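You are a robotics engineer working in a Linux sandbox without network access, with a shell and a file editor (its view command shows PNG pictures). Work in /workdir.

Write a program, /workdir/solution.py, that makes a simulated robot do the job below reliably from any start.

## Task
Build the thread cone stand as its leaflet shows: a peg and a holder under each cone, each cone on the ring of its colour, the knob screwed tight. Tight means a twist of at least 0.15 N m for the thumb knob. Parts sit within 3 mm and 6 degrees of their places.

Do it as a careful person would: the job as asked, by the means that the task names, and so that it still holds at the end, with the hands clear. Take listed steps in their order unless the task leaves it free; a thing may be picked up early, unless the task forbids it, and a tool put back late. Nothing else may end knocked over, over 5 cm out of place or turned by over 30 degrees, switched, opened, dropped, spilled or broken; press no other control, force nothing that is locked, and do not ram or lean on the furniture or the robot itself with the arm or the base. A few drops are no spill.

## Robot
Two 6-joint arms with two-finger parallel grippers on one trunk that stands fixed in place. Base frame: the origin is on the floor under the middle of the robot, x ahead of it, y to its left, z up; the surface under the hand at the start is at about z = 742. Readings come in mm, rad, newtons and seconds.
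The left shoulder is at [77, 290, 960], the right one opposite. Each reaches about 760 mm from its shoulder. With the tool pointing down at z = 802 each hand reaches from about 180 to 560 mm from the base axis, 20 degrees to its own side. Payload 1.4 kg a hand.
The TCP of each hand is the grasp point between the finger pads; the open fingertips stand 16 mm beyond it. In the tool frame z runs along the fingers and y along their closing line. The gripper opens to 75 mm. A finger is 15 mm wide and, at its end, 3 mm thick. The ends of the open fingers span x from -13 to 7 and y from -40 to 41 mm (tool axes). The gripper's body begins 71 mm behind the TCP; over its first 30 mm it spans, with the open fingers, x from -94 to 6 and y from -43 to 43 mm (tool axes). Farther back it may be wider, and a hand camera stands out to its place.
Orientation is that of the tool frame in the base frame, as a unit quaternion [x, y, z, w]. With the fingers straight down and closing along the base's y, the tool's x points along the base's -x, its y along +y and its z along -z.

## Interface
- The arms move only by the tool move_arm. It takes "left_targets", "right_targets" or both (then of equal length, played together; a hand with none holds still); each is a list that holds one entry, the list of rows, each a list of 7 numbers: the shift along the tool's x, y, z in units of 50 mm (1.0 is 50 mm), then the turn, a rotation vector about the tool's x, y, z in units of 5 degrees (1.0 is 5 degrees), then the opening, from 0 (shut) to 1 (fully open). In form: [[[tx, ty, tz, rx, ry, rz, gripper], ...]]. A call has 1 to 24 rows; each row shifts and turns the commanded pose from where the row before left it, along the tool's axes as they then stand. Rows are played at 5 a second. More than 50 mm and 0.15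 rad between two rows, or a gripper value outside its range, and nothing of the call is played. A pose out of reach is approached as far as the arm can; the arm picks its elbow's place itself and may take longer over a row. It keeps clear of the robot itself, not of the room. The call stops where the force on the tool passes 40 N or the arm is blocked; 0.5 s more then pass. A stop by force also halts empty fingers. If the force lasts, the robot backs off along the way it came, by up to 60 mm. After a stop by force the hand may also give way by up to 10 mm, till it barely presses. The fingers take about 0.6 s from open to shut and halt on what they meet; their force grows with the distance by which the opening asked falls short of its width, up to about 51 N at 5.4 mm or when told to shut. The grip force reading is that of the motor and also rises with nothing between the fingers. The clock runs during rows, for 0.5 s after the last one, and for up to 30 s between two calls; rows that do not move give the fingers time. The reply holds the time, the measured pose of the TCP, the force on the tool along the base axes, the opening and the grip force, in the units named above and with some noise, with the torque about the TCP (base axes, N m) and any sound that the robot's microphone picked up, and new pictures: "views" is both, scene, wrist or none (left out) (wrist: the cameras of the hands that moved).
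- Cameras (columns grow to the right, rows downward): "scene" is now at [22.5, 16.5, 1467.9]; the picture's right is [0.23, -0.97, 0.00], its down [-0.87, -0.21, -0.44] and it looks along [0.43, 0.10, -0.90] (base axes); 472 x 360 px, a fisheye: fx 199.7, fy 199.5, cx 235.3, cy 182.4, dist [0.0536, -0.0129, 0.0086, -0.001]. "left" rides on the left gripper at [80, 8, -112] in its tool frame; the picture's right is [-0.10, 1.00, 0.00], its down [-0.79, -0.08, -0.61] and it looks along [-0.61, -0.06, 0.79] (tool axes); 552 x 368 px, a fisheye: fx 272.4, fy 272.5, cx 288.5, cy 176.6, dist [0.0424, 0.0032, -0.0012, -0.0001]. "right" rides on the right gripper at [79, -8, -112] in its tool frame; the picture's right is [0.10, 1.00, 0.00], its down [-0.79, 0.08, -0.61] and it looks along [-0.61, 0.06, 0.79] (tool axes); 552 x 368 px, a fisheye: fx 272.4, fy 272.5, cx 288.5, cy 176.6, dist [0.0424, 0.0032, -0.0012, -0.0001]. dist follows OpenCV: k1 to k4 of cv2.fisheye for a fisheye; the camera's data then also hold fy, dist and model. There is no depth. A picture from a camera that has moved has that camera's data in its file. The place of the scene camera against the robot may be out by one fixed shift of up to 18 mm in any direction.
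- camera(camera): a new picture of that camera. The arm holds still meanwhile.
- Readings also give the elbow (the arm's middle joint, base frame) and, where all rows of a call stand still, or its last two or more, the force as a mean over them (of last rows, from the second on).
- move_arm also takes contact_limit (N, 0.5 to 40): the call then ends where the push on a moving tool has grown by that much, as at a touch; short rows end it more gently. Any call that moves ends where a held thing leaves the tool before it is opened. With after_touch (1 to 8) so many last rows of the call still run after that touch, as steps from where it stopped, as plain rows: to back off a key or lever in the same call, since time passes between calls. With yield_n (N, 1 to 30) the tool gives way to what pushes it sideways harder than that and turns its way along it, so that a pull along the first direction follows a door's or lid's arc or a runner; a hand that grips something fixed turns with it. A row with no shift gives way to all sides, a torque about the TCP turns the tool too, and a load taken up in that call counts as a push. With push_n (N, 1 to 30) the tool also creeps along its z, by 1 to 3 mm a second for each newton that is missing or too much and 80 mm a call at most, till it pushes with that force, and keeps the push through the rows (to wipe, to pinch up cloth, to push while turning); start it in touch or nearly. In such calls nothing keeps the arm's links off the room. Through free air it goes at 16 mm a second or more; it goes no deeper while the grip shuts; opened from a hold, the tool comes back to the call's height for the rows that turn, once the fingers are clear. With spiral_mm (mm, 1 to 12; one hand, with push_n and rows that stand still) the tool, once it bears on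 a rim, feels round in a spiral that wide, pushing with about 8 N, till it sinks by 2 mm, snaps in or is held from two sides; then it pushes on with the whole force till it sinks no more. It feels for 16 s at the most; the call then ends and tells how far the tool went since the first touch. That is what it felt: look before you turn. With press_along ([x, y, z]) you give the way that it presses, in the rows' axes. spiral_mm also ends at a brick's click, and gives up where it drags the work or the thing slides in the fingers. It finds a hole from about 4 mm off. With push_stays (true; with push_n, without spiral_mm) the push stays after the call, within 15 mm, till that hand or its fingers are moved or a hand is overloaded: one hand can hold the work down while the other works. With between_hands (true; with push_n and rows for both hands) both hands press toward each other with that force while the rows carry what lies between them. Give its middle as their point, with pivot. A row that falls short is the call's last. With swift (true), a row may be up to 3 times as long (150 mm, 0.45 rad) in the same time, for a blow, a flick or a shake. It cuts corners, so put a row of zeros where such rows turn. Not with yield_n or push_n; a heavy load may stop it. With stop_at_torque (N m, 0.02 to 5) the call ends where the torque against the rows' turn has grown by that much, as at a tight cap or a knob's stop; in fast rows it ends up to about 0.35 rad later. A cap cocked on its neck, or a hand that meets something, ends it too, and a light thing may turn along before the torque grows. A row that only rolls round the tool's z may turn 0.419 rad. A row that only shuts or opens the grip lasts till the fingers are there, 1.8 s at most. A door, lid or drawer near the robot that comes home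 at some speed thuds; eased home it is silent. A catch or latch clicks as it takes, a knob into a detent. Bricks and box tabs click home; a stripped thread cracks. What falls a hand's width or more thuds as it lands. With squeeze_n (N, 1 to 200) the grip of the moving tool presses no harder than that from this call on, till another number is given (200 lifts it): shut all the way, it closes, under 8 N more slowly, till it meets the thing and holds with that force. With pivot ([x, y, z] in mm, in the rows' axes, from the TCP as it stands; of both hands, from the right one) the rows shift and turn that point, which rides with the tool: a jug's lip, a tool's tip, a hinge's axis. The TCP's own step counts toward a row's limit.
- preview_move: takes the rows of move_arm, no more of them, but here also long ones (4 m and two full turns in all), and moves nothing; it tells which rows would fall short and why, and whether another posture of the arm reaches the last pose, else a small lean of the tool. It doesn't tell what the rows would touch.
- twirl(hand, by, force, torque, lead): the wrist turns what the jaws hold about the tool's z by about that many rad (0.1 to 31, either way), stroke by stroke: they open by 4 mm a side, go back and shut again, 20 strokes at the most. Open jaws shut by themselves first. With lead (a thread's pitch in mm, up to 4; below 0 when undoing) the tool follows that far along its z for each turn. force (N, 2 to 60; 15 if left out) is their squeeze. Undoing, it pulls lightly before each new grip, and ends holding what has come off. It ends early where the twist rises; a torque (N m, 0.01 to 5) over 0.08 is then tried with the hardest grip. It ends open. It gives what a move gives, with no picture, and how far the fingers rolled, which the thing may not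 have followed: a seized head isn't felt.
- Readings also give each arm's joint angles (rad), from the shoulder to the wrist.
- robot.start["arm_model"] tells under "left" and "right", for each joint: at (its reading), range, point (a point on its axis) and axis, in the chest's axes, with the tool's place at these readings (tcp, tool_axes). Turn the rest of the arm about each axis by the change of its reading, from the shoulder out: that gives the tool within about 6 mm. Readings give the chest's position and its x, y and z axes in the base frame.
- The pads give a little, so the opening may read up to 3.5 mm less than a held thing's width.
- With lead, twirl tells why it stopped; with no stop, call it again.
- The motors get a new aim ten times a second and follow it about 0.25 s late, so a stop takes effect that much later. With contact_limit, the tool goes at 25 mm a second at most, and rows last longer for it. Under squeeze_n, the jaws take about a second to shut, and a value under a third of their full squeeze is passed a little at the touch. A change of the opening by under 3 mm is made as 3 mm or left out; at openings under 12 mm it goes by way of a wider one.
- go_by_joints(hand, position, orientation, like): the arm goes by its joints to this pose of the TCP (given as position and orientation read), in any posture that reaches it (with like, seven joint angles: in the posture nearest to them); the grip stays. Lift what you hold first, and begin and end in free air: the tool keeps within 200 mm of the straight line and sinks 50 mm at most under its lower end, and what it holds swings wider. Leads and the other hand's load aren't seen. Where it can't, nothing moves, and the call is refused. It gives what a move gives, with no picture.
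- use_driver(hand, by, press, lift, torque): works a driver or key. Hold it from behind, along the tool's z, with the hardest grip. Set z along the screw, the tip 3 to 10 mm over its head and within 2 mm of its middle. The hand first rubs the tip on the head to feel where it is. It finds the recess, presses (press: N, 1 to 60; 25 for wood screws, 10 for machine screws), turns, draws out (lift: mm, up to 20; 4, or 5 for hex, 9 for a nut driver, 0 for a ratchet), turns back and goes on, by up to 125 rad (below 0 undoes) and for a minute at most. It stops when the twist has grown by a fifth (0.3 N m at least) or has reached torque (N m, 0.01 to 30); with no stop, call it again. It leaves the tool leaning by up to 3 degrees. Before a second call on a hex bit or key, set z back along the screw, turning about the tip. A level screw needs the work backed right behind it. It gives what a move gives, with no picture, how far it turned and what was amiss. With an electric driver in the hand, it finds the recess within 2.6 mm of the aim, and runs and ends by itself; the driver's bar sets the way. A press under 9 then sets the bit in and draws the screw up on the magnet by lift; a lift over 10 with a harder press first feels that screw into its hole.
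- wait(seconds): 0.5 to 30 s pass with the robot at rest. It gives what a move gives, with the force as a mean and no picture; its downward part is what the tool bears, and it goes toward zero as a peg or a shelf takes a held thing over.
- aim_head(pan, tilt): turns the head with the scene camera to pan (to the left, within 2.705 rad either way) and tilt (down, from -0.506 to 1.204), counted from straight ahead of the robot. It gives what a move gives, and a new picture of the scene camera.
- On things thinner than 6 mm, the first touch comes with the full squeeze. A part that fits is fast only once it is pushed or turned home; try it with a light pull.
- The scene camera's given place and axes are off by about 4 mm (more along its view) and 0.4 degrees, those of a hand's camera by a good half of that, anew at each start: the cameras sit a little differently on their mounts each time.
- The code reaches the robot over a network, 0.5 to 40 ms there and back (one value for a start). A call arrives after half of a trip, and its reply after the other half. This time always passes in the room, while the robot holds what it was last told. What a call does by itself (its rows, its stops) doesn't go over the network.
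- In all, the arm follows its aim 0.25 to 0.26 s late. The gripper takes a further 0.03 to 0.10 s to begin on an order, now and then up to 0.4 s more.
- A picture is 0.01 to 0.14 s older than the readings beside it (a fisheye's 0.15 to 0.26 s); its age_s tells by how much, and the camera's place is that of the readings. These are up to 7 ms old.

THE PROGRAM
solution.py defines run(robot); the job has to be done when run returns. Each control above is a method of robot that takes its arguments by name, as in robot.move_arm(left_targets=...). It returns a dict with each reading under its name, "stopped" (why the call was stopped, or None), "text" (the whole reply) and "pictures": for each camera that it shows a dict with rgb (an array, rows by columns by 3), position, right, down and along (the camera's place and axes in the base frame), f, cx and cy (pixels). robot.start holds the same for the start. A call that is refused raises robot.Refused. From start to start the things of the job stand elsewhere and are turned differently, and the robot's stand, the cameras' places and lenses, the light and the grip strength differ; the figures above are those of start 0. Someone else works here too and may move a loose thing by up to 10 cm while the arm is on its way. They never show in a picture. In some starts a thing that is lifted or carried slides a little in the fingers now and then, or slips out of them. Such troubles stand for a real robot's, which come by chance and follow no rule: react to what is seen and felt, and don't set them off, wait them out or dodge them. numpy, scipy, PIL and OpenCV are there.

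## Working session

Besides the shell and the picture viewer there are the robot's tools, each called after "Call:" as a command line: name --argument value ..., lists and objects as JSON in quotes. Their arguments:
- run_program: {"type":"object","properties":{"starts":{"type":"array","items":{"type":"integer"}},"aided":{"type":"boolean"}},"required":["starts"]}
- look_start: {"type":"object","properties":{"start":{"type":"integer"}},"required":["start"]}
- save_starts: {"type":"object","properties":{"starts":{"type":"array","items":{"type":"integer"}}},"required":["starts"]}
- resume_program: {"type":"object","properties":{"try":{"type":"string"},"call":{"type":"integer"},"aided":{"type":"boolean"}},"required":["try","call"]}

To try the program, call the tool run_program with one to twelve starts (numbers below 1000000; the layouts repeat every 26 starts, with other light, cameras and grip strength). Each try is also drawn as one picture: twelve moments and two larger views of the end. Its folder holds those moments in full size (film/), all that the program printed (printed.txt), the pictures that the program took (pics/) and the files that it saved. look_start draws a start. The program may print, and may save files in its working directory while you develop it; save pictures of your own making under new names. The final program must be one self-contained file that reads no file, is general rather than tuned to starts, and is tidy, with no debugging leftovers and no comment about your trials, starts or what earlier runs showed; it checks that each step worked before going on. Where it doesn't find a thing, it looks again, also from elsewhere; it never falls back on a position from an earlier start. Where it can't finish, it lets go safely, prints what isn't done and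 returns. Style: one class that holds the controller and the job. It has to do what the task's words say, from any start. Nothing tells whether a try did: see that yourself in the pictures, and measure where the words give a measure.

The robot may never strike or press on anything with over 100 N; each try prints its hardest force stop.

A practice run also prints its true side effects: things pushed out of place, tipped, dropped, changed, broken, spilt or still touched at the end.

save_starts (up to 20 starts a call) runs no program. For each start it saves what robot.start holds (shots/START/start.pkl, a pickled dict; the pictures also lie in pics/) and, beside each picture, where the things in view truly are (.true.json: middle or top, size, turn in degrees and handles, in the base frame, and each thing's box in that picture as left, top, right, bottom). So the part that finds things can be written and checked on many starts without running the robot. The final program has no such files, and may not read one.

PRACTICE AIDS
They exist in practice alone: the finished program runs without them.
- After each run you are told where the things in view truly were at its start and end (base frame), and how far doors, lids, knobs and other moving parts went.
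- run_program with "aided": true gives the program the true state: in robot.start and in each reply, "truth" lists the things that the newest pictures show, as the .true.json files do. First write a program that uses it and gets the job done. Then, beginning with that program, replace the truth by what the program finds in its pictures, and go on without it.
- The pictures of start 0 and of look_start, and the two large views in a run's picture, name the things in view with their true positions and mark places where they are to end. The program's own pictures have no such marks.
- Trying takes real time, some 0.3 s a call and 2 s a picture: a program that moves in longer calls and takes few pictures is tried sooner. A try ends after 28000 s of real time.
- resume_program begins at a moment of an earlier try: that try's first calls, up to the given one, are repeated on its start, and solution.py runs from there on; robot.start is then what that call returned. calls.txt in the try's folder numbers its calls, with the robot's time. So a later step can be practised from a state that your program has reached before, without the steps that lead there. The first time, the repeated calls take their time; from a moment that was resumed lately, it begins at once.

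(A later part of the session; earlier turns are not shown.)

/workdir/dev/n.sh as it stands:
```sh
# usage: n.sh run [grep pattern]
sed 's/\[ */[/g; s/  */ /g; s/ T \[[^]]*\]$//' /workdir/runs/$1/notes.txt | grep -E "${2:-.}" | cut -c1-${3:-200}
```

```bash
cd /workdir; for s in 11 30 31 32 34 36; do echo == $s; sh dev/n.sh 026_start$s 'calibrated|REPORT|=====|BASE|MISSED|VERIFY|TROUBLE|SLID|Error|TEXT' 130 | cut -d' ' -f2,4-; done
```

```text
== 11
17 calibrated 7 0.52 [0.1 0.1 -0.3 0.5 0.3 2.4] [11.4 -6.7 1.5]
32 calibrated 7 0.84 [0. 0.4 -0.2 -0.4 0.6 -1.1] [7. -9.4 4.2]
53 REPORT co1 co1 co1 co1 ma2 pe2 pe2 pe2 pe2 cr2 ho0 ho2 ho1 ho3 kn1
53 ===== peg left 0.00 43.81 [488.7 340.6 748. ] blue
113 VERIFY peg [0.6 0.6 -1. ] 0.81 0.89 true [0.2 -0.2 -0.5] tilt 0 base [361.0, 4.0, 753.0] -100.0
113 ===== peg left 50.00 34.02 [482. 191. 748.] green
173 NO BASE 0.00
173 VERIFY peg [1. 1.1 -0.9] 0.83 0.84 true [-0. -1.2 -0.5] tilt 1 base [361.0, 4.0, 753.0] -100.0
173 ===== peg left 0.00 41.84 [484. 240.9 748. ] red
231 VERIFY peg [-0.5 -0.2 -0.2] 0.63 0.90 true [1.4 -0.6 -0.5] tilt 1 base [361.0, 4.0, 753.0] -100.0
231 ===== peg left 10.00 45.82 [486.1 290.9 748. ] yellow
265 MISSED
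318 VERIFY peg [-0.2 -0. -0.8] 0.74 0.90 true [-0. -0.8 -0.5] tilt 0 base [361.0, 4.0, 753.0] -100.0
== 30
17 calibrated 7 0.67 [-0.1 0.1 -0.1 1.1 -0.7 -1.1] [19.8 -2.2 2.2]
32 calibrated 7 0.55 [0.1 0.2 -0. 3.3 0.5 1.4] [32.4 -4.1 3. ]
53 REPORT co2 co5 co2 co2 ma1 pe3 pe3 pe1 pe1 cr3 ho3 ho1 ho1 ho2 kn1
53 ===== peg left 30.00 41.02 [428.3 310.2 748. ] green
63 NO BASE 0.05
106 VERIFY peg [0.7 0.4 -4.4] 0.85 0.86 true [-0.4 -0.9 0.5] tilt 1 base [431.0, -35.0, 751.0] -83.0
106 ===== peg left -20.00 25.44 [439.4 212.1 748. ] blue
151 VERIFY peg [0.3 -0.5 -4.2] 0.67 0.87 true [0.9 -0.4 0.5] tilt 2 base [431.0, -35.0, 751.0] -83.0
151 ===== peg left 20.00 45.77 [432.9 261. 748. ] yellow
195 VERIFY peg [-0.2 -0.5 -5.4] 0.79 0.86 true [-1. -0.6 0.5] tilt 1 base [431.0, -35.0, 751.0] -83.0
195 ===== peg left 10.00 45.71 [422. 359.8 748. ] red
242 VERIFY peg [-0. -0.1 -0.3] 0.72 0.89 true [-0.7 0. 0.5] tilt 0 base [431.0, -35.0, 751.0] -83.0
== 31
17 calibrated 7 0.85 [0. -0. -0.1 -1.1 1.4 1.1] [0.6 14.4 13.2]
32 calibrated 6 0.62 [0.1 0.2 0.1 1.2 0.1 -1.3] [14.8 13.9 10.1]
53 REPORT co1 co3 co1 co2 ma2 pe3 pe3 pe3 pe3 cr1 ho1 ho1 ho3 ho1 kn1
53 ===== peg left 40.00 39.38 [599.6 246.8 748. ] red
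90 MISSED
118 MISSED
160 TEXT ['stopped in row 5 (left hand): the force on the tool passed its limit at 134 N (the readings are from after the s
170 VERIFY peg [-0.7 -0.4 -5.3] 0.20 0.81 true [24.5 -94. -50.5] tilt 90 base [429.0, -140.0, 744.0] 166.0
170 ===== peg left 50.00 24.95 [565.1 100.2 748. ] blue
179 NO BASE 0.07
207 MISSED
237 MISSED
239 NO BASE 0.08
267 MISSED
269 NO BASE 0.07
299 MISSED
330 MISSED
367 TEXT ['stopped in row 5 (left hand): the held thing left the tool; the commanded pose is now the measured one']
377 VERIFY peg [0.4 0.5 -4.3] 0.04 0.79 true [81.9 34.8 -24.5] tilt 90 base [429.0, -140.0, 744.0] 166.0
377 ===== peg left -10.00 40.12 [588.6 198.3 748. ] yellow
425 VERIFY peg [-0.7 0.6 0.8] 0.65 0.90 true [1.3 -0.7 0.5] tilt 2 base [429.0, -140.0, 744.0] 166.0
425 ===== peg left 30.00 45.06 [575.5 149.7 748. ] green
469 VERIFY peg [0.9 0.2 -2.8] 0.77 0.86 true [-0.1 0.1 0.5] tilt 1 base [429.0, -140.0, 744.0] 166.0
== 32
17 calibrated 7 0.93 [-0.1 0.5 0. -0.2 0.4 -1.7] [-0.3 -9.9 2.6]
32 calibrated 7 0.32 [-0. -0.2 0. 0.8 -0.7 -3.8] [7.4 -6.6 0.1]
53 REPORT co2 co1 co4 co2 ma3 pe3 pe3 pe3 pe2 cr2 ho2 ho2 ho2 ho2 kn2
53 ===== peg left 30.00 40.95 [526.7 241.8 748. ] red
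105 VERIFY peg [0.4 0.4 -1.9] 0.94 0.86 true [0.6 0.3 0.5] tilt 1 base [418.0, -70.0, 756.0] 160.0
105 ===== peg left 50.00 22.32 [515. 142.4 748. ] blue
141 TEXT ['stopped in row 8 (left hand): the arm was blocked; the commanded pose is now the measured one']
151 NO BASE 0.09
151 VERIFY peg [-0.2 -0.1 -0.1] 0.65 0.85 true [-0.4 1.3 0.5] tilt 2 base [417.0, -70.0, 756.0] 160.0
151 ===== peg left 10.00 45.58 [532.6 291.3 748. ] yellow
212 VERIFY peg [0.6 0.4 -0.5] 0.88 0.89 true [-1.5 0.6 0.5] tilt 2 base [419.0, -70.0, 756.0] 161.0
212 ===== peg left 20.00 45.66 [520.4 192.3 748. ] green
271 VERIFY peg [-0.4 -0.4 -0.8] 0.83 0.89 true [0.9 0.1 0.5] tilt 1 base [419.0, -70.0, 756.0] 161.0
== 34
17 calibrated 7 0.68 [0.2 0. -0.2 2.7 1.3 3.3] [15.8 -5.9 8.6]
32 calibrated 7 0.83 [-0. 0.1 0.3 4. -0.7 -3. ] [21.4 -9.6 7.7]
53 REPORT co6 co3 co6 co4 ma2 pe3 pe3 pe3 pe4 cr3 ho1 ho2 ho3 ho0 kn3
53 ===== peg left 30.00 41.38 [608.4 289.3 748. ] blue
97 VERIFY peg [0.2 0.3 -1. ] 0.50 0.88 true [0. 0. 0.5] tilt 1 base [390.0, -78.0, 745.0] -90.0
97 ===== peg left 30.00 36.57 [582.9 192.8 748. ] green
157 VERIFY peg [-0.5 -0.5 -3.6] 0.55 0.86 true [-1. -1. 0.5] tilt 3 base [390.0, -78.0, 745.0] -90.0
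157 ===== peg left 60.00 32.21 [570. 143.6 748. ] red
198 TEXT ["left hand out of reach, approached as far as the arm can: row 2 (row 2: the arm would meet the robot's body; sho
201 TEXT ["left hand out of reach, approached as far as the arm can: row 2 (row 2: the arm would meet the robot's body; sho
204 TEXT ["left hand out of reach, approached as far as the arm can: row 2 (row 2: the arm would meet the robot's body; sho
215 NO BASE 0.00
215 VERIFY peg [0.3 0.2 2. ] 0.00 0.23 true [0.2 104.4 0.5] tilt 1 base [394.0, -61.0, 745.0] -93.0
215 ===== peg left 20.00 45.62 [595.6 241.2 748. ] yellow
278 VERIFY peg [-1.8 -1.4 -8.3] 0.63 0.84 true [6.3 9. 13.5] tilt 14 base [394.0, -61.0, 745.0] -93.0
== 36
18 calibrated 6 0.89 [-0. 0.4 -0.4 0.1 0.5 -1.4] [8.6 -16.1 0.9]
33 calibrated 7 0.72 [-0. 0.2 0.1 2.7 -0.6 5.6] [24.4 -19.5 2.2]
53 REPORT co2 co1 co2 co4 ma1 pe1 pe1 pe1 pe1 cr3 ho2 ho1 ho2 ho1 kn1
53 ===== peg left 20.00 41.82 [522.2 235.8 748. ] red
112 VERIFY peg [0.1 -0.3 -5.1] 0.91 0.86 true [0.2 0.6 0.5] tilt 0 base [465.0, -16.0, 753.0] -168.0
112 ===== peg left 60.00 33.40 [525.2 186.1 748. ] blue
121 NO BASE 0.00
151 TEXT ['stopped in row 8 (left hand): the arm was blocked; the commanded pose is now the measured one']
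161 VERIFY peg [0.3 0.4 -8.9] 0.53 0.79 true [-0.1 1. 0.5] tilt 1 base [461.0, -13.0, 753.0] -168.0
161 ===== peg left 20.00 42.71 [516.5 335.6 748. ] green
198 MISSED
232 VERIFY peg [0.1 -0.3 -4.5] 0.95 0.87 true [0. 0.3 0.5] tilt 1 base [461.0, -13.0, 753.0] -168.0
232 ===== peg left 10.00 45.72 [519.3 285.6 748. ] yellow
278 VERIFY peg [-0.5 -0.7 -1.2] 0.81 0.90 true [0.1 -1. 0.5] tilt 0 base [461.0, -13.0, 753.0] -168.0
```

```bash
cd /workdir && cat > dev/c.sh <<'E'
# usage: c.sh run from to  (compact trace)
sed 's/\[ */[/g; s/  */ /g; s/ \]/]/g' /workdir/runs/$1/notes.txt | awk -v a=$2 -v b=$3 '$1>=a && $1<=b' | cut -d' ' -f2,4- | sed 's/ T \[[^]]*\]$//; s/,//g; s/\.0\b//g' | awk '/true mid/{$1="";$2="";$3=""; printf " |%s",$0; next} {printf "\n%s",$0}' | sed 's/  */ /g' | cut -c1-${4:-170}; echo
E
sh dev/c.sh 026_start31 53 165; sh dev/c.sh 026_start31 170 238
```

```text
53 SEARCH blue cone False [263.8 -249.2 799.] 1.00 0.68 1.00
53 SEARCH green cone False [402.5 -530.3 799.] 1.00 0.98 1.00
53 SEARCH red cone False [540.8 -311.4 799.] 1.00 0.73 1.00
53 SEARCH yellow cone False [580.8 -221.5 799.] 1.00 0.68 1.00
53 SEARCH mast False [554.7 50.5 854.] 1.00 0.81 0.92
53 SEARCH peg False [565.1 100.2 795.5] 1.00 0.91 0.83
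53 SEARCH peg False [575.5 149.7 795.5] 1.00 0.93 0.84
53 SEARCH peg False [588.6 198.3 795.5] 1.00 0.90 0.83
53 SEARCH peg False [599.6 246.8 795.5] 1.00 0.95 0.83
53 SEARCH cross False [407.1 -317.7 751.] 1.00 0.83 1.00
53 SEARCH holder False [645.3 112.8 756.] 1.00 0.99 0.90
53 SEARCH holder False [642.5 16.9 756.] 1.00 1.02 1.00
53 SEARCH holder False [471.5 254.1 756.] 1.00 1.01 1.00
53 SEARCH holder False [428.7 135.7 756.] 1.00 1.01 1.00
53 SEARCH knob False [365.3 186.3 751.5] 1.00 0.92 1.00
53 REPORT co1 co3 co1 co2 ma2 pe3 pe3 pe3 pe3 cr1 ho1 ho1 ho3 ho1 kn1
53 MARK peg
53 ===== peg left 40.00 39.38 [599.6 246.8 748.] red
56 inspect [-0.1 -8. 0.5] 0.95 0.87 err [1.9 -6.3 -0.] tilt 0/0
59 gripped [-0.2 0.2 -0.4] 7.80 52.20
61 hold [-0.4 0.2 -0.1] [0.5 -0. -0.] 0.85 0.69 err [1.8 -5.9 0.7] tilt 1/0 -> [2.1 -5.4 0.6] tilt 0.5/0 gap 7.80
61 bring peg 32.92 [-0.7 0.7 0.]
63 base 0.30 [0. 0. 0.] [-0. 0. 0.]
63 hold [0.2 -0.2 0.1] [0.4 -0.1 0.] 0.82 0.69 err [4.5 -3. -2.8] tilt 0.4/1 -> [4.6 -3.2 -2.7] tilt 0.6/1 gap 7.80
67 hover [-2.4 0.2 2.9] rot [-8.9 -9.3 -0.1] F [0.7 0.5 0.3] | [14.3 1.1 3.5] tilt 13 base [429 -140 744] 166.00
70 touch [-2.6 0.3 0.1] rot [-8.6 -8.8 -0.1] F [-0.1 -1.2 3] | [14.3 1.1 -0.5] tilt 12 base [429 -140 744] 166.00
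73 drag 0.8 [-2.5 0.1 0.3] rot [-9. -9.3 -0.2] F [1.5 -0.7 4.9] | [15. 1.8 -0.5] tilt 13 base [429 -140 744] 166.00
76 drag 1.3 [-2.1 0.3 0.4] rot [-9.1 -9.3 -0.3] F [0.2 -0.6 3.6] | [15. 1.8 -0.5] tilt 13 base [429 -140 744] 166.00
79 drag 1.8 [-1.6 -0.6 0.4] rot [-8.9 -9.4 0.1] F [0.2 -1.3 4.5] | [15.7 1.1 -0.5] tilt 13 base [429 -140 744] 166.00
82 drag 2.3 [-1. 2.2 0.3] rot [-9.1 -8.8 -0.1] F [2.8 0 4.1] | [15.7 1.1 -0.5] tilt 13 base [429 -140 744] 166.00
85 upright [0. 0.4 -2.1] rot [-0.4 0.1 -0.] F [-0.1 -0.2 3] | [5.8 1.2 0.5] tilt 1 base [429 -140 744] 166.00
88 push 7 [0.6 -0.7 16.2] rot [-0.2 0.1 -0.2] F [1.3 -1.4 9.2] | [-5.1 3.1 18.5] tilt 1 base [429 -140 744] 166.00
90 MISSED
92 base 0.57 [1.4 0.7 1.1] [0. -0. -0.]
92 hold [0.4 -0.7 0.1] [-0.5 -0. 0.] 0.84 0.66 err [4.3 -3.3 -3.7] tilt 0.7/1 -> [4. -4.2 -3.6] tilt 0.9/1 gap 7.60
95 hover [-3.1 -0.5 4.5] rot [-8.6 -9.1 0.2] F [-0.1 -0.2 0.6] | [12.8 -0.3 5.5] tilt 13 base [429 -140 744] 166.00
98 touch [-2.6 -1. -0.7] rot [-8.7 -9. -0.1] F [3.1 -2.8 4.6] | [14.3 -0.3 -0.5] tilt 13 base [429 -140 744] 166.00
101 drag 0.8 [-2.5 0.2 -0.6] rot [-9.1 -9.4 -0.2] F [1 -0.9 2.2] | [14.9 -1. -0.5] tilt 14 base [429 -140 744] 166.00
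104 drag 1.3 [-1.5 -0.1 -0.4] rot [-9.1 -9.3 -0.2] F [-0.2 0.5 3.2] | [15.7 -0.3 -0.5] tilt 13 base [429 -140 744] 166.00
107 drag 1.8 [-0.6 0.2 -0.6] rot [-9.1 -9.3 -0.2] F [1.1 -0.3 2.8] | [16.4 -1.1 -0.5] tilt 13 base [429 -140 744] 166.00
110 drag 2.3 [0.6 -0.9 -0.5] rot [-8.8 -9. -0.1] F [1.7 -1.7 3.5] | [17.8 -1.1 -0.5] tilt 13 base [429 -140 744] 166.00
113 upright [2.7 0. -3.1] rot [-0.3 0.4 -0.2] F [-1.7 1.4 4.1] | [7.9 -0.9 0.5] tilt 1 base [429 -140 744] 166.00
116 push 7 [-2.4 0.8 15.2] rot [0.1 0.4 -0.2] F [-1.4 1.9 6.9] | [-5.1 6.1 18.5] tilt 1 base [429 -140 744] 166.00
118 MISSED
120 base 0.57 [-0.7 -0.5 1.] [0. 0. -0.1]
120 hold [0.2 0.1 0.] [-0.2 -0. 0.] 0.83 0.66 err [3.8 -3.3 -3.4] tilt 0.6/0 -> [3.9 -3.5 -3.3] tilt 0.7/0 gap 7.60
124 hover [-3.3 -0.3 4.6] rot [-8.7 -9.3 -0.1] F [-0.6 2 1.5] | [13.6 -1.1 5.5] tilt 13 base [429 -140 744] 166.00
127 touch [-2.2 -0.5 -1.1] rot [-8.6 -9. 0.1] F [-0.1 1.1 1.9] | [14.3 -0.4 -0.5] tilt 13 base [429 -140 744] 166.00
130 drag 0.8 [-2.5 0.5 -0.7] rot [-9.1 -9.5 -0.1] F [1.2 -0.6 3.5] | [15. -1.2 -0.5] tilt 14 base [429 -140 744] 166.00
133 drag 1.3 [-2.6 -0.4 -0.5] rot [-8.8 -9.6 0.1] F [1.1 -0.8 4] | [15.7 -0.5 -0.5] tilt 13 base [429 -140 744] 166.00
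136 drag 1.8 [-2.3 1.2 -0.8] rot [-8.9 -9.4 -0.1] F [-1.1 1.6 3.5] | [15.7 -0.5 -0.5] tilt 13 base [429 -140 744] 166.00
139 drag 2.3 [-1.6 -1.3 -0.4] rot [-8.8 -9.5 -0.1] F [0.8 -1.5 4.8] | [15.7 -0.5 -0.5] tilt 13 base [429 -140 744] 166.00
142 upright [0.5 0.1 -3.2] rot [0. 0.2 0.1] F [-1.8 2.7 4.5] | [5.8 -0.3 0.5] tilt 0 base [429 -140 744] 166.00
145 push 7 [-0.2 -0.7 14.9] rot [0. -0. 0.] F [0.9 -1.1 8.2] | [-5. 3.1 18.5] tilt 1 base [429 -140 744] 166.00
148 push 10 [-0.5 -1.3 15.4] rot [-0.2 0.1 -0.2] F [0.4 -0.2 12.2] | [-5.1 4.1 18.5] tilt 1 base [429 -140 744] 166.00
151 push 15 [-0.4 0.5 14.9] rot [0. -0. 0.1] F [-2.4 1.6 15.6] | [-5. 3.1 18.5] tilt 1 base [429 -140 744] 166.00
154 push 20 [-1.9 -0. 13.7] rot [0.1 0.2 0.] F [1.3 -1.5 21.6] | [-5. 3.1 18.5] tilt 0 base [429 -140 744] 166.00
157 push 25 [-3.9 0.1 8.2] rot [0.3 0.7 -0.1] F [1 -0.4 25.2] | [-5. 3.1 18.5] tilt 0 base [429 -140 744] 166.00
160 TEXT ['stopped in row 5 (left hand): the force on the tool passed its limit at 134 N (the readings are from after the stop); the commanded pose is now the measured on
160 push 30 [-48.6 36.8 -33.3] rot [7.4 9. 0.1] F [-1.8 1.3 3] | [-44.2 45.9 -24.5] tilt 90 base [429 -140 744] 166.00
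163 eased [-51.3 39.2 -35.6] rot [0.6 0.2 -0.1] F [-0.4 0.5 2.9] | [-44.3 46.9 -24.5] tilt 90 base [429 -140 744] 166.00


170 base 0.77 [-0. -0. 0.] [-0. 0. -0.]
170 VERIFY peg [-0.7 -0.4 -5.3] 0.20 0.81 true [24.5 -94. -50.5] tilt 90 base [429 -140 744] 166
170 MARK peg
170 ===== peg left 50.00 24.95 [565.1 100.2 748.] blue
172 inspect [-1.9 -7.8 0.6] 0.92 0.80 err [-1.6 -5.5 0.1] tilt 0/0
175 gripped [-1.3 0.2 0.3] 7.80 51.90
177 hold [-0.5 -0.4 0.1] [-0.1 -0. -0.] 0.87 0.70 err [-1.7 -5.8 0.4] tilt 0.9/1 -> [-2.1 -5.3 0.5] tilt 0.9/1 gap 7.80
177 bring peg 32.66 [-0.7 0.7 0.]
179 NO BASE 0.07
179 hold [1.1 -0.2 0.2] [-0. -0. -0.] 0.87 0.70 err [3.1 -2. -3.] tilt 1.9/2 -> [3.8 -3. -2.9] tilt 1.9/2 gap 7.80
184 hover [-3.4 0.5 4.7] rot [-8.9 -9.3 0.] F [1 0.9 0.3] | [12.7 -0.3 5.5] tilt 13 base [429 -140 744] 166.00
187 touch [-3.6 -1.2 0.2] rot [-8.6 -9.3 -0.3] F [2.4 -2.5 2.6] | [13.4 0.4 -0.5] tilt 12 base [429 -140 744] 166.00
190 drag 0.8 [-3.3 2.1 0.5] rot [-9.3 -9.7 -0.4] F [0.1 -1.2 3.6] | [14.1 1.1 -0.5] tilt 12 base [429 -140 744] 166.00
193 drag 1.3 [-3.1 -0.1 0.4] rot [-9.1 -9.8 -0.3] F [0.6 -1.3 4.8] | [14.8 1.7 -0.5] tilt 13 base [429 -140 744] 166.00
196 drag 1.8 [-2. 2.2 0.1] rot [-9. -9.5 -0.2] F [-0.2 0.3 4.3] | [14.8 1.7 -0.5] tilt 13 base [429 -140 744] 166.00
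199 drag 2.3 [-1.8 -0.8 0.5] rot [-8.7 -9.5 0.] F [2.6 -5 3.2] | [14.8 1.7 -0.5] tilt 13 base [429 -140 744] 166.00
202 upright [-0.5 0.6 -2.9] rot [0.4 -0.5 -0.5] F [-2.3 2.8 3.7] | [4.9 1.9 0.5] tilt 1 base [429 -140 744] 166.00
205 push 7 [0.1 -1.4 15.6] rot [0.1 -0.3 -0.4] F [-5.5 4.3 8.4] | [-4.9 2. 18.5] tilt 0 base [429 -140 744] 166.00
207 MISSED
209 base 0.27 [0.6 0.5 1.] [-0.1 0. 0.2]
209 hold [1.5 0. 0.3] [0. -0.1 0.] 0.86 0.67 err [3.2 -3.1 -3.4] tilt 2.6/3 -> [4.4 -4.1 -3.2] tilt 2.6/3 gap 7.80
214 hover [-2.7 -0.1 4.4] rot [-8.3 -8.8 0.1] F [-1.5 0.9 0.9] | [14.1 -1.7 5.5] tilt 12 base [429 -140 744] 166.00
217 touch [-2.9 1.3 -0.8] rot [-8.9 -9.2 0.1] F [0.5 0.5 4.8] | [14.8 -1. -0.5] tilt 13 base [429 -140 744] 166.00
220 drag 0.8 [-3.2 0.6 -0.4] rot [-9.6 -9.7 0.1] F [0.8 -0.5 2.7] | [15.5 -0.3 -0.5] tilt 14 base [429 -140 744] 166.00
223 drag 1.3 [-3.1 0. -0.4] rot [-9.6 -9.7 -0.1] F [-0.6 -1.2 5] | [15.5 -0.3 -0.5] tilt 14 base [429 -140 744] 166.00
226 drag 1.8 [-2.1 1.5 -0.4] rot [-9.4 -9.7 -0.2] F [0.8 -0.9 3.3] | [16.9 -0.4 -0.5] tilt 14 base [429 -140 744] 166.00
229 drag 2.3 [-1.2 -1.2 -0.2] rot [-9.3 -9.6 0.2] F [-0.4 -1 3.6] | [16.9 -0.4 -0.5] tilt 14 base [429 -140 744] 166.00
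232 upright [0.4 -1.1 -4.] rot [0.3 -0.3 -0.] F [-7.2 8.3 7.1] | [7. -0.2 0.5] tilt 2 base [429 -140 744] 166.00
235 push 7 [0.2 -1.5 15.2] rot [-0. -0.2 -0.1] F [-2.1 1.8 8.2] | [-3.9 4. 18.5] tilt 1 base [429 -140 744] 166.00
237 MISSED
```

```bash
cd /workdir; ls; wc -l src/* dev/*; cat src/a_geom.py src/b_parts.py
```

```text
dev
pics
runs
shots
solution.py
src
start0
v
      155 src/a_geom.py
      184 src/b_parts.py
      305 src/c_vision.py
      271 src/d_motion.py
      232 src/e_see.py
      322 src/f_job.py
       12 dev/L.py
       58 dev/V.py
       19 dev/acc.py
       83 dev/aided.py
        1 dev/b.sh
        2 dev/c.sh
     1073 dev/cal.pkl
       43 dev/calfit.py
        7 dev/crops.py
    26080 dev/data_27.pkl
    56001 dev/data_29.pkl
    58615 dev/data_33.pkl
    43211 dev/data_35.pkl
    14497 dev/data_38.pkl
    22245 dev/data_40.pkl
    23282 dev/data_48.pkl
       22 dev/dry.py
        4 dev/ed.py
       29 dev/fake.py
       27 dev/kin.py
       19 dev/lay.py
        1 dev/m0.py
       14 dev/m1.py
       37 dev/m2.py
       26 dev/m3.py
       14 dev/m4.py
       13 dev/m5.py
        8 dev/m6.py
        1 dev/mk.sh
       17 dev/mkdata.py
       19 dev/mont.py
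        2 dev/n.sh
       38 dev/plan_test.py
       12 dev/sag.py
       40 dev/shape.py
       25 dev/st.py
       13 dev/t.py
       38 dev/t2.py
       12 dev/tags.py
       63 dev/vis.py
       40 dev/x1.py
       14 dev/x10.py
       18 dev/x11.py
       17 dev/x2.py
       35 dev/x3.py
       28 dev/x4.py
       32 dev/x5.py
       27 dev/x6.py
       26 dev/x7.py
       26 dev/x8.py
       32 dev/x9.py
       62 dev/xlib.py
      100 dev/ylib.py
   247649 total
"""Build the thread cone stand in its leaflet's order: pegs, mast, holders, cones, cross, knob.

Lengths are in mm, angles in rad, forces in N. A pose is a 4 x 4 matrix in the robot's base frame; a part's own
frame has its origin in the middle of its foot and z along its axis.
"""
from types import SimpleNamespace as Record

import cv2
import numpy as np
from scipy.ndimage import uniform_filter1d
from scipy.optimize import least_squares, linear_sum_assignment
from scipy.sparse.csgraph import dijkstra
from scipy.spatial import ConvexHull
from scipy.spatial.transform import Rotation

X, Y, Z = np.eye(3)


# ---------------------------------------------------------------------------------------------------- geometry

def unit(v):
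    return v / np.maximum(np.linalg.norm(v, axis=-1, keepdims=True), 1e-9)


def shift(v):
    """Poses that move by v."""
    v = np.asarray(v, float)
    pose = np.tile(np.eye(4), v.shape[:-1] + (1, 1))
    pose[..., :3, 3] = v
    return pose


def turn(axis, angle=1.0):
    """Poses that turn by the rotation vectors angle * axis."""
    v = np.asarray(angle, float)[..., None] * axis
    pose = shift(0 * v)
    pose[..., :3, :3] = Rotation.from_rotvec(v.reshape(-1, 3)).as_matrix().reshape(v.shape + (3,))
    return pose


def inverse(pose):
    return np.linalg.inv(pose)


def origin(pose):
    return pose[..., :3, 3]


def carry(pose, points):
    """Points given in a pose's frame, seen from outside it."""
    return np.asarray(points, float) @ np.swapaxes(pose[..., :3, :3], -1, -2) + (
        origin(pose)[..., None, :] if pose.ndim > 2 else origin(pose))


def rotation_vector(pose):
    return Rotation.from_matrix(pose[..., :3, :3].reshape(-1, 3, 3)).as_rotvec().reshape(pose.shape[:-2] + (3,))


def about(point, motion):
    """A motion whose turning takes place about the point."""
    return shift(point) @ motion @ shift(-np.asarray(point))


def heading(pose):
    return np.arctan2(pose[1, 0], pose[0, 0])


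# ---------------------------------------------------------------------------------------------------- the robot

JOINT_LOW = np.array([-2.583, -1.535, 0.55, -1.535, 0.035, -2.059])
JOINT_HIGH = np.array([3.019, 2.059, 3.054, 1.535, 3.106, 2.059])
STIFFNESS = np.array([80, 80, 80, 10, 10, 10]) * 1e3  # of the joints, N mm per rad
FLEX = 0.06  # how much more a joint gives under a load than its motor shows
UPPER_ARM, FOREARM, FOREARM_BEND, WRIST_LINK = 264.0, 252.25, 0.2402, 74.0
HAND_OFFSET = np.array([44.0, 0.0, 166.3])
PARKED = np.array([-1.3, -0.3, 1.7, 1.3, 1.57, 0.0])
LOOKOUTS = np.array([[-0.3, 0.25, 1.35, 1.4, 1.9, -1.85], [0.4, 0.25, 1.35, 1.4, 1.9, -1.15],
                     [0.4, 0.25, 1.35, 1.4, 1.25, 1.85], [-0.3, 0.25, 1.35, 1.4, 1.25, 1.3]])
FULL_GAP = 75.0


def chain(arm, q):
    """The tool's pose, and the middles of shoulder, elbow, wrist and swivel, at the joint angles q."""
    side, q = arm.side, np.asarray(q, float)
    yaw, pitch = side * q[..., 0], q[..., 1] + q[..., 2] + q[..., 3]
    outward = np.stack([np.cos(yaw), np.sin(yaw), 0 * yaw], -1)
    points = [20 * outward]
    for length, angle in ((UPPER_ARM, q[..., 1]), (FOREARM, q[..., 1] + q[..., 2] - FOREARM_BEND),
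                          (WRIST_LINK, pitch)):
        points.append(points[-1] + length * (outward * np.sin(angle)[..., None] + Z * np.cos(angle)[..., None]))
    axes = turn(Z, yaw) @ turn(Y, pitch) @ turn(X, side * (q[..., 4] - np.pi / 2)) @ turn(Z, side * q[..., 5])
    return arm.root @ shift(points[-1]) @ axes @ shift(HAND_OFFSET), [carry(arm.root, point) for point in points]


def tool_at(arm, q):
    return chain(arm, q)[0]


def joints_for(arm, tool):
    """The joint angles that put the tool at these poses; the elbow comes out straight where they are too far."""
    side, tool = arm.side, inverse(arm.root) @ tool
    swivel = origin(tool @ shift(-HAND_OFFSET))
    yaw = np.arctan2(swivel[..., 1], swivel[..., 0])
    axes = turn(Z, -yaw) @ tool
    pitch = np.arctan2(axes[..., 0, 2], axes[..., 2, 2]) % (2 * np.pi)
    out = np.hypot(swivel[..., 0], swivel[..., 1]) - 20 - WRIST_LINK * np.sin(pitch)
    up = swivel[..., 2] - WRIST_LINK * np.cos(pitch)
    bend = np.arccos(np.clip((out ** 2 + up ** 2 - UPPER_ARM ** 2 - FOREARM ** 2) / (2 * UPPER_ARM * FOREARM), -1, 1))
    lift = np.arctan2(out, up) - np.arctan2(FOREARM * np.sin(bend), UPPER_ARM + FOREARM * np.cos(bend))
    return np.stack([side * yaw, lift, bend + FOREARM_BEND, pitch - lift - bend - FOREARM_BEND,
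                     np.pi / 2 + side * np.arcsin(np.clip(-axes[..., 1, 2], -1, 1)),
                     side * np.arctan2(axes[..., 1, 0], axes[..., 1, 1])], -1)


def joint_room(q):
    """How far the nearest joint is from the end of its range."""
    return np.minimum(q - JOINT_LOW, JOINT_HIGH - q).min(-1)


def joint_give(arm, q, point, force, torque=(0, 0, 0)):
    """How far the soft joints' aims must lie beyond q for the tool to exert a force at a point, and a torque."""
    motions = tool_at(arm, q + 1e-5 * np.eye(6)) @ inverse(tool_at(arm, q))
    moves = carry(motions, [point])[:, 0] - point
    return (moves @ force + rotation_vector(motions) @ torque) / 1e-5 / STIFFNESS


def sag(arm, q):
    """How far the joints bend under the hand's weight, unseen by their motors."""
    return joint_give(arm, q, carry(tool_at(arm, q), [-30, 0, -100]), -1.1 * Z)


def hand_balls(gap):
    """Balls (x, y, z, radius) that fill the hand, in the tool's frame. The fingertips come first."""
    balls = []
    for z, radius, xs in ((13, 3, (-3, 4)), (4, 4.5, (-11, -4, 3)), (-8, 6, (-21, -10, 1)), (-21, 8, (-31, -16, -1)),
                          (-36, 10.5, (-48, -26, -4)), (-52, 13, (-83, -57, -31, -6))):
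        balls += [(x, side * (gap / 2 + radius), z, radius) for x in xs for side in (-1, 1)]
    balls += [(x, y, -78, 16) for x in (-80, -56, -32, -8) for y in (-28, 0, 28)]
    balls += [(-44, 0, z, 32) for z in (-105, -135, -165)]
    balls += [(x, 0, -122, 9) for x in (-4, 14, 32, 50, 66)] + [(87, 0, -121, 24)]
    return np.array(balls, float)


FINGERTIP_BALLS = 10


def arm_balls(arm, q, in_hand):
    """Middles and radii of balls that fill hand and arm at the joint angles q; those of the hand come first."""
    tool, (shoulder, elbow, wrist, swivel) = chain(arm, q)
    motor = unit(np.cross(swivel - wrist, np.cross(Z, shoulder - origin(arm.root))))
    links = [(swivel + 60 * motor, 36), (swivel, 36), (wrist, 42)]
    links += [(wrist + share * (elbow - wrist), 48) for share in (0.25, 0.5, 0.75, 1)]
    links += [(elbow + share * (shoulder - elbow), 50) for share in (0.3, 0.6, 1)]
    middles = np.concatenate([carry(tool, in_hand[:, :3]), np.stack([middle for middle, _ in links], -2)], -2)
    return middles, np.r_[in_hand[:, 3], [radius for _, radius in links]]


# ---------------------------------------------------------------------------------------------------- the things

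def solid(tint, frame, half, corners, slope=None):
    """A convex piece of a thing: its faces and edges for the cameras, its half sizes for keeping clear."""
    corners = carry(frame, corners)
    hull = ConvexHull(corners)
    edges = np.array([[*np.delete(hull.simplices[a], k), a, b] for a, others in enumerate(hull.neighbors)
                      for k, b in enumerate(others) if a < b and hull.equations[a, :3] @ hull.equations[b, :3] < 0.9999])
    return Record(tint=tint, frame=frame, half=np.array(half), slope=slope, corners=corners, ends=corners[edges[:, :2]],
                  sides=hull.equations[edges[:, 2:]], faces=np.unique(hull.equations.round(5), axis=0))


def drum(tint, *profile, at=(0, 0), facets=32):
    """A round piece; its profile is given as (height, radius) from the foot up."""
    heights, radii = np.transpose(profile)
    middle, ring = (heights[0] + heights[-1]) / 2, turn(Z, np.arange(facets) * 2 * np.pi / facets)[:, :3, 0]
    corners = np.vstack([radius * ring + (height - middle) * Z for height, radius in profile])
    slope = (np.diff(radii) / np.diff(heights))[np.diff(heights).argmax()]
    radius = (radii - slope * (heights - middle)).max()
    return solid(tint, shift([*at, middle]), [radius, radius, heights[-1] - middle], corners, slope)


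def slab(tint, low, high, length, width=None, angle=0.0, at=(0, 0), lean=0.0):
    half = np.array([length, width or length, high - low]) / 2
    corners = np.array([(x, y, z) for x in (-1, 1) for y in (-1, 1) for z in (-1, 1)]) * half
    return solid(tint, shift([*at, low + half[2]]) @ turn(Z, angle) @ turn(Y, lean), half, corners)


def edge_marks(pieces):
    """Short steps along all edges of a shape: middle, step, the two faces that meet there, and the piece's number."""
    spacing = np.ptp(pieces[0].corners, axis=0).max() ** 0.5 / 2.5
    marks = []
    for number, piece in enumerate(pieces):
        for (a, b), sides in zip(piece.ends, piece.sides):
            count = int(np.linalg.norm(b - a) / spacing) + 1 if piece.tint else 0
            marks += [(a + (k + 0.5) * (b - a) / count, (b - a) / count, sides, number) for k in range(count)]
    return [np.array(values) for values in zip(*marks)]


def distance(piece, points):
    """How far points, given in a piece's own frame, lie outside it."""
    beyond = np.abs(points) - piece.half
    if piece.slope is not None:
        radius = piece.half[0] + piece.slope * np.clip(points[..., 2], -piece.half[2], piece.half[2])
        beyond = np.stack([np.hypot(points[..., 0], points[..., 1]) - radius, beyond[..., 2]], -1)
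    return np.linalg.norm(np.maximum(beyond, 0), axis=-1) + np.minimum(beyond.max(-1), 0)


RINGS = {"blue": (-52, 52), "green": (52, 52), "red": (-52, -52), "yellow": (52, -52)}
RING_RADIUS, BASE_TOP = 33.62, 26.0
RACK_SLOTS, RACK_FLOOR = (-100, -50, 0, 50, 100), 6.0
PEG_FOOT, MAST_FOOT, MAST_SHOULDER, TENON_TOP, MAST_LENGTH = 8.0, 8.0, 185.0, 202.0, 212.0

SHAPES = {
    "base": [slab("wood", 0, BASE_TOP, 200)],
    "rack": [slab("brown", 0, 26, 255, 70)],
    "leaflet": [slab("white", -17, 282, 4, 420, at=(-25, 0), lean=0.49)],
    "peg": [drum("wood", (0, 5), (95, 5))],
    "mast": [slab("wood", 0, MAST_SHOULDER, 18), slab("wood", MAST_SHOULDER, TENON_TOP, 12),
             drum(None, (TENON_TOP, 3), (MAST_LENGTH, 3))],
    "holder": [drum("white", (0, 21.4), (28, 19.4))],
    "cone": [drum("thread", (5, 28), (92, 22), (103.5, 18)), drum("white", (103.5, 12.2), (114, 10.6))],
    "cross": [slab("black", 0, 18, 27.8)]
             + [slab("black", 0, 6, 47, 8, np.arctan2(y, x), at=(0.59 * x, 0.59 * y)) for x, y in RINGS.values()]
             + [drum("white", (0, 7.3), (8, 7.3), at=at, facets=16) for at in RINGS.values()],
    "knob": [drum("black", (0, 12.3), (7, 14.8), (19, 14.7))],
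    "clutter": [slab(None, 0, 110, 2000)],
    "trunk": [slab(None, 810, 850, 250, 880, at=(38, 0)), drum(None, (860, 40), (1520, 40), at=(-35, 0))],
}
EDGE_MARKS = {kind: edge_marks(pieces) for kind, pieces in SHAPES.items()}
SHOULDER = drum(None, (-100, 72), (45, 72))


def hand_pieces(gap):
    """The fingers and the gripper's body as its own camera sees them, in the tool's frame."""
    levels = [(16, (-4, 6), 2), (-22, (-38, 7), 14), (-58, (-95, 7), 30)]
    fingers = [np.array([(x, side * (gap / 2 + y), z) for z, xs, thick in levels for x in xs for y in (0, thick)], float)
               for side in (-1, 1)]
    return [solid(None, np.eye(4), 0, corners) for corners in fingers] + [slab(None, -140, -60, 100, 80, at=(-44, 0))]


def column(radius, low, high, count):
    return [(0, 0, z, radius) for z in np.linspace(low, high, count)]


# For each kind of part:
#   height, width  its length, and its width where it is gripped
#   sides          how many ways round it can be gripped and set down (a round part counts as many)
#   grip           the height on its axis that is gripped, and how far beyond the TCP the fingers touch it
#   squeeze        the grip force
#   foot           its foot's height in the finished stand
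#   entry          how far above that place it meets what it goes into or onto
#   clear          how far above that place it is free of all that
#   lean, drag     the lean with which its rim is hooked in, and the way it is then drawn along the lean
#   push           the force that sends it home
#   balls          balls that fill it, for keeping it clear while it is carried
KINDS = {
    "peg": Record(height=95, width=10, sides=24, rests=[90], grip=(73, 0), squeeze=200,
                  onto=None, foot=PEG_FOOT, entry=18, clear=18, lean=0.22, drag=3.0, push=30,
                  balls=column(6, 6, 89, 9)),
    "mast": Record(height=212, width=18, sides=4, rests=[90], grip=(160, 0), squeeze=200,
                   onto=None, foot=MAST_FOOT, entry=18, clear=18, lean=0.12, drag=4.0, push=15,
                   balls=column(13, 12, 200, 12)),
    "holder": Record(height=28, width=42, sides=24, rests=[0, 94], grip=(16.5, 6), squeeze=200,
                     onto="peg", foot=BASE_TOP, entry=77, clear=77, lean=0.22, drag=-3.0, push=10,
                     balls=column(24, 16, 16, 1)),
    "cone": Record(height=114, width=45, sides=24, rests=[0, 94], grip=(85, 0), squeeze=20,
                   onto=None, foot=BASE_TOP, entry=28, clear=77, lean=0.0, drag=0.0, push=10,
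                   balls=column(33, 22, 22, 1) + column(28, 50, 90, 3)),
    "cross": Record(height=18, width=28, sides=4, rests=[0, 180], grip=(16, 8), squeeze=200,
                    onto="mast", foot=MAST_FOOT + MAST_SHOULDER, entry=17, clear=27, lean=0.12, drag=-2.0, push=10,
                    balls=column(16, 12, 12, 1) + [(x * k, y * k, 9, 9) for x, y in RINGS.values() for k in (0.4, 0.6, 0.8, 1)]),
    "knob": Record(height=19, width=30, sides=24, rests=[0, 90, 180], grip=(13, 8), squeeze=200,
                   onto="cross", foot=MAST_FOOT + MAST_SHOULDER + 18, entry=9.5, clear=9.5, lean=0.0, drag=0.0, push=5,
                   balls=column(16, 12, 12, 1)),
}
STIFF, TIGHT = 0.11, 0.33  # readings of the twist, in N m: the knob has come down; it is tight for all the joints' friction
TILTS = np.radians([-20, -10, 0, 10, 20, 30, 40, 50, 60])
ROOMY, TRAVEL_ROOM, LEAST_ROOM = 30.0, 22.0, 5.0


def on_table(points, margin=0):
    """Whether the points lie over the part of the table that the arms can work on."""
    return (np.abs(points[..., 0] - 460) < 340 + margin) & (np.abs(points[..., 1]) < 640 + margin)


def open_gap(kind):
    return min(KINDS[kind].width + 24, FULL_GAP)


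def hover_height(kind):
    """How far the hand rises from its grip till the fingertips are well over the part's top."""
    spec = KINDS[kind]
    return spec.height - spec.grip[0] - spec.grip[1] + 40


def grip_poses(kind, tilts):
    """The tool's poses in a part's frame, for each tilt against the part's axis and each way round."""
    spec = KINDS[kind]
    rounds = turn(Z, np.arange(spec.sides) * 2 * np.pi / spec.sides)
    return rounds @ (shift(spec.grip[0] * Z) @ turn(Y, np.pi - tilts) @ shift(-spec.grip[1] * Z))[:, None]


def stroke(possible):
    """The first and the number of the longest run of possible ways round, going clockwise."""
    runs = [np.argmin(np.r_[np.roll(possible[::-1], first + 1), False]) for first in range(len(possible))]
    return np.argmax(runs), max(runs)


def new_thing(kind, pose=None, colour=None):
    """The pose is None while the thing is missing; the seat is its pose on the base, once it is fitted."""
    return Record(kind=kind, colour=colour, pieces=SHAPES[kind], pose=pose, seat=None)


def corners(thing):
    return np.vstack([piece.corners for piece in thing.pieces] + [0 * Z])


def middle(thing):
    return carry(thing.pose, (corners(thing).min(0) + corners(thing).max(0)) / 2)


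def leeway(thing):
    """How far off a first guess of a thing's place may be."""
    return np.ptp(thing.pieces[0].corners, axis=0).max() ** 0.5


def room_at(points, things):
    """How far the points lie outside the nearest of the things."""
    return np.min([distance(piece, carry(inverse(thing.pose @ piece.frame), points))
                   for thing in things for piece in thing.pieces], 0)


def resting_poses(thing, fallen):
    """The ways in which a thing can rest on a floor, with its middle over the origin."""
    for tip in KINDS[thing.kind].rests if fallen else [0]:
        points = carry(turn(Y, np.radians(tip)), corners(thing))
        yield shift(-np.r_[(points.min(0) + points.max(0))[:2] / 2, points[:, 2].min()]) @ turn(Y, np.radians(tip))


def name(part):
    return f"{part.colour} cone" if part.colour else part.kind
```

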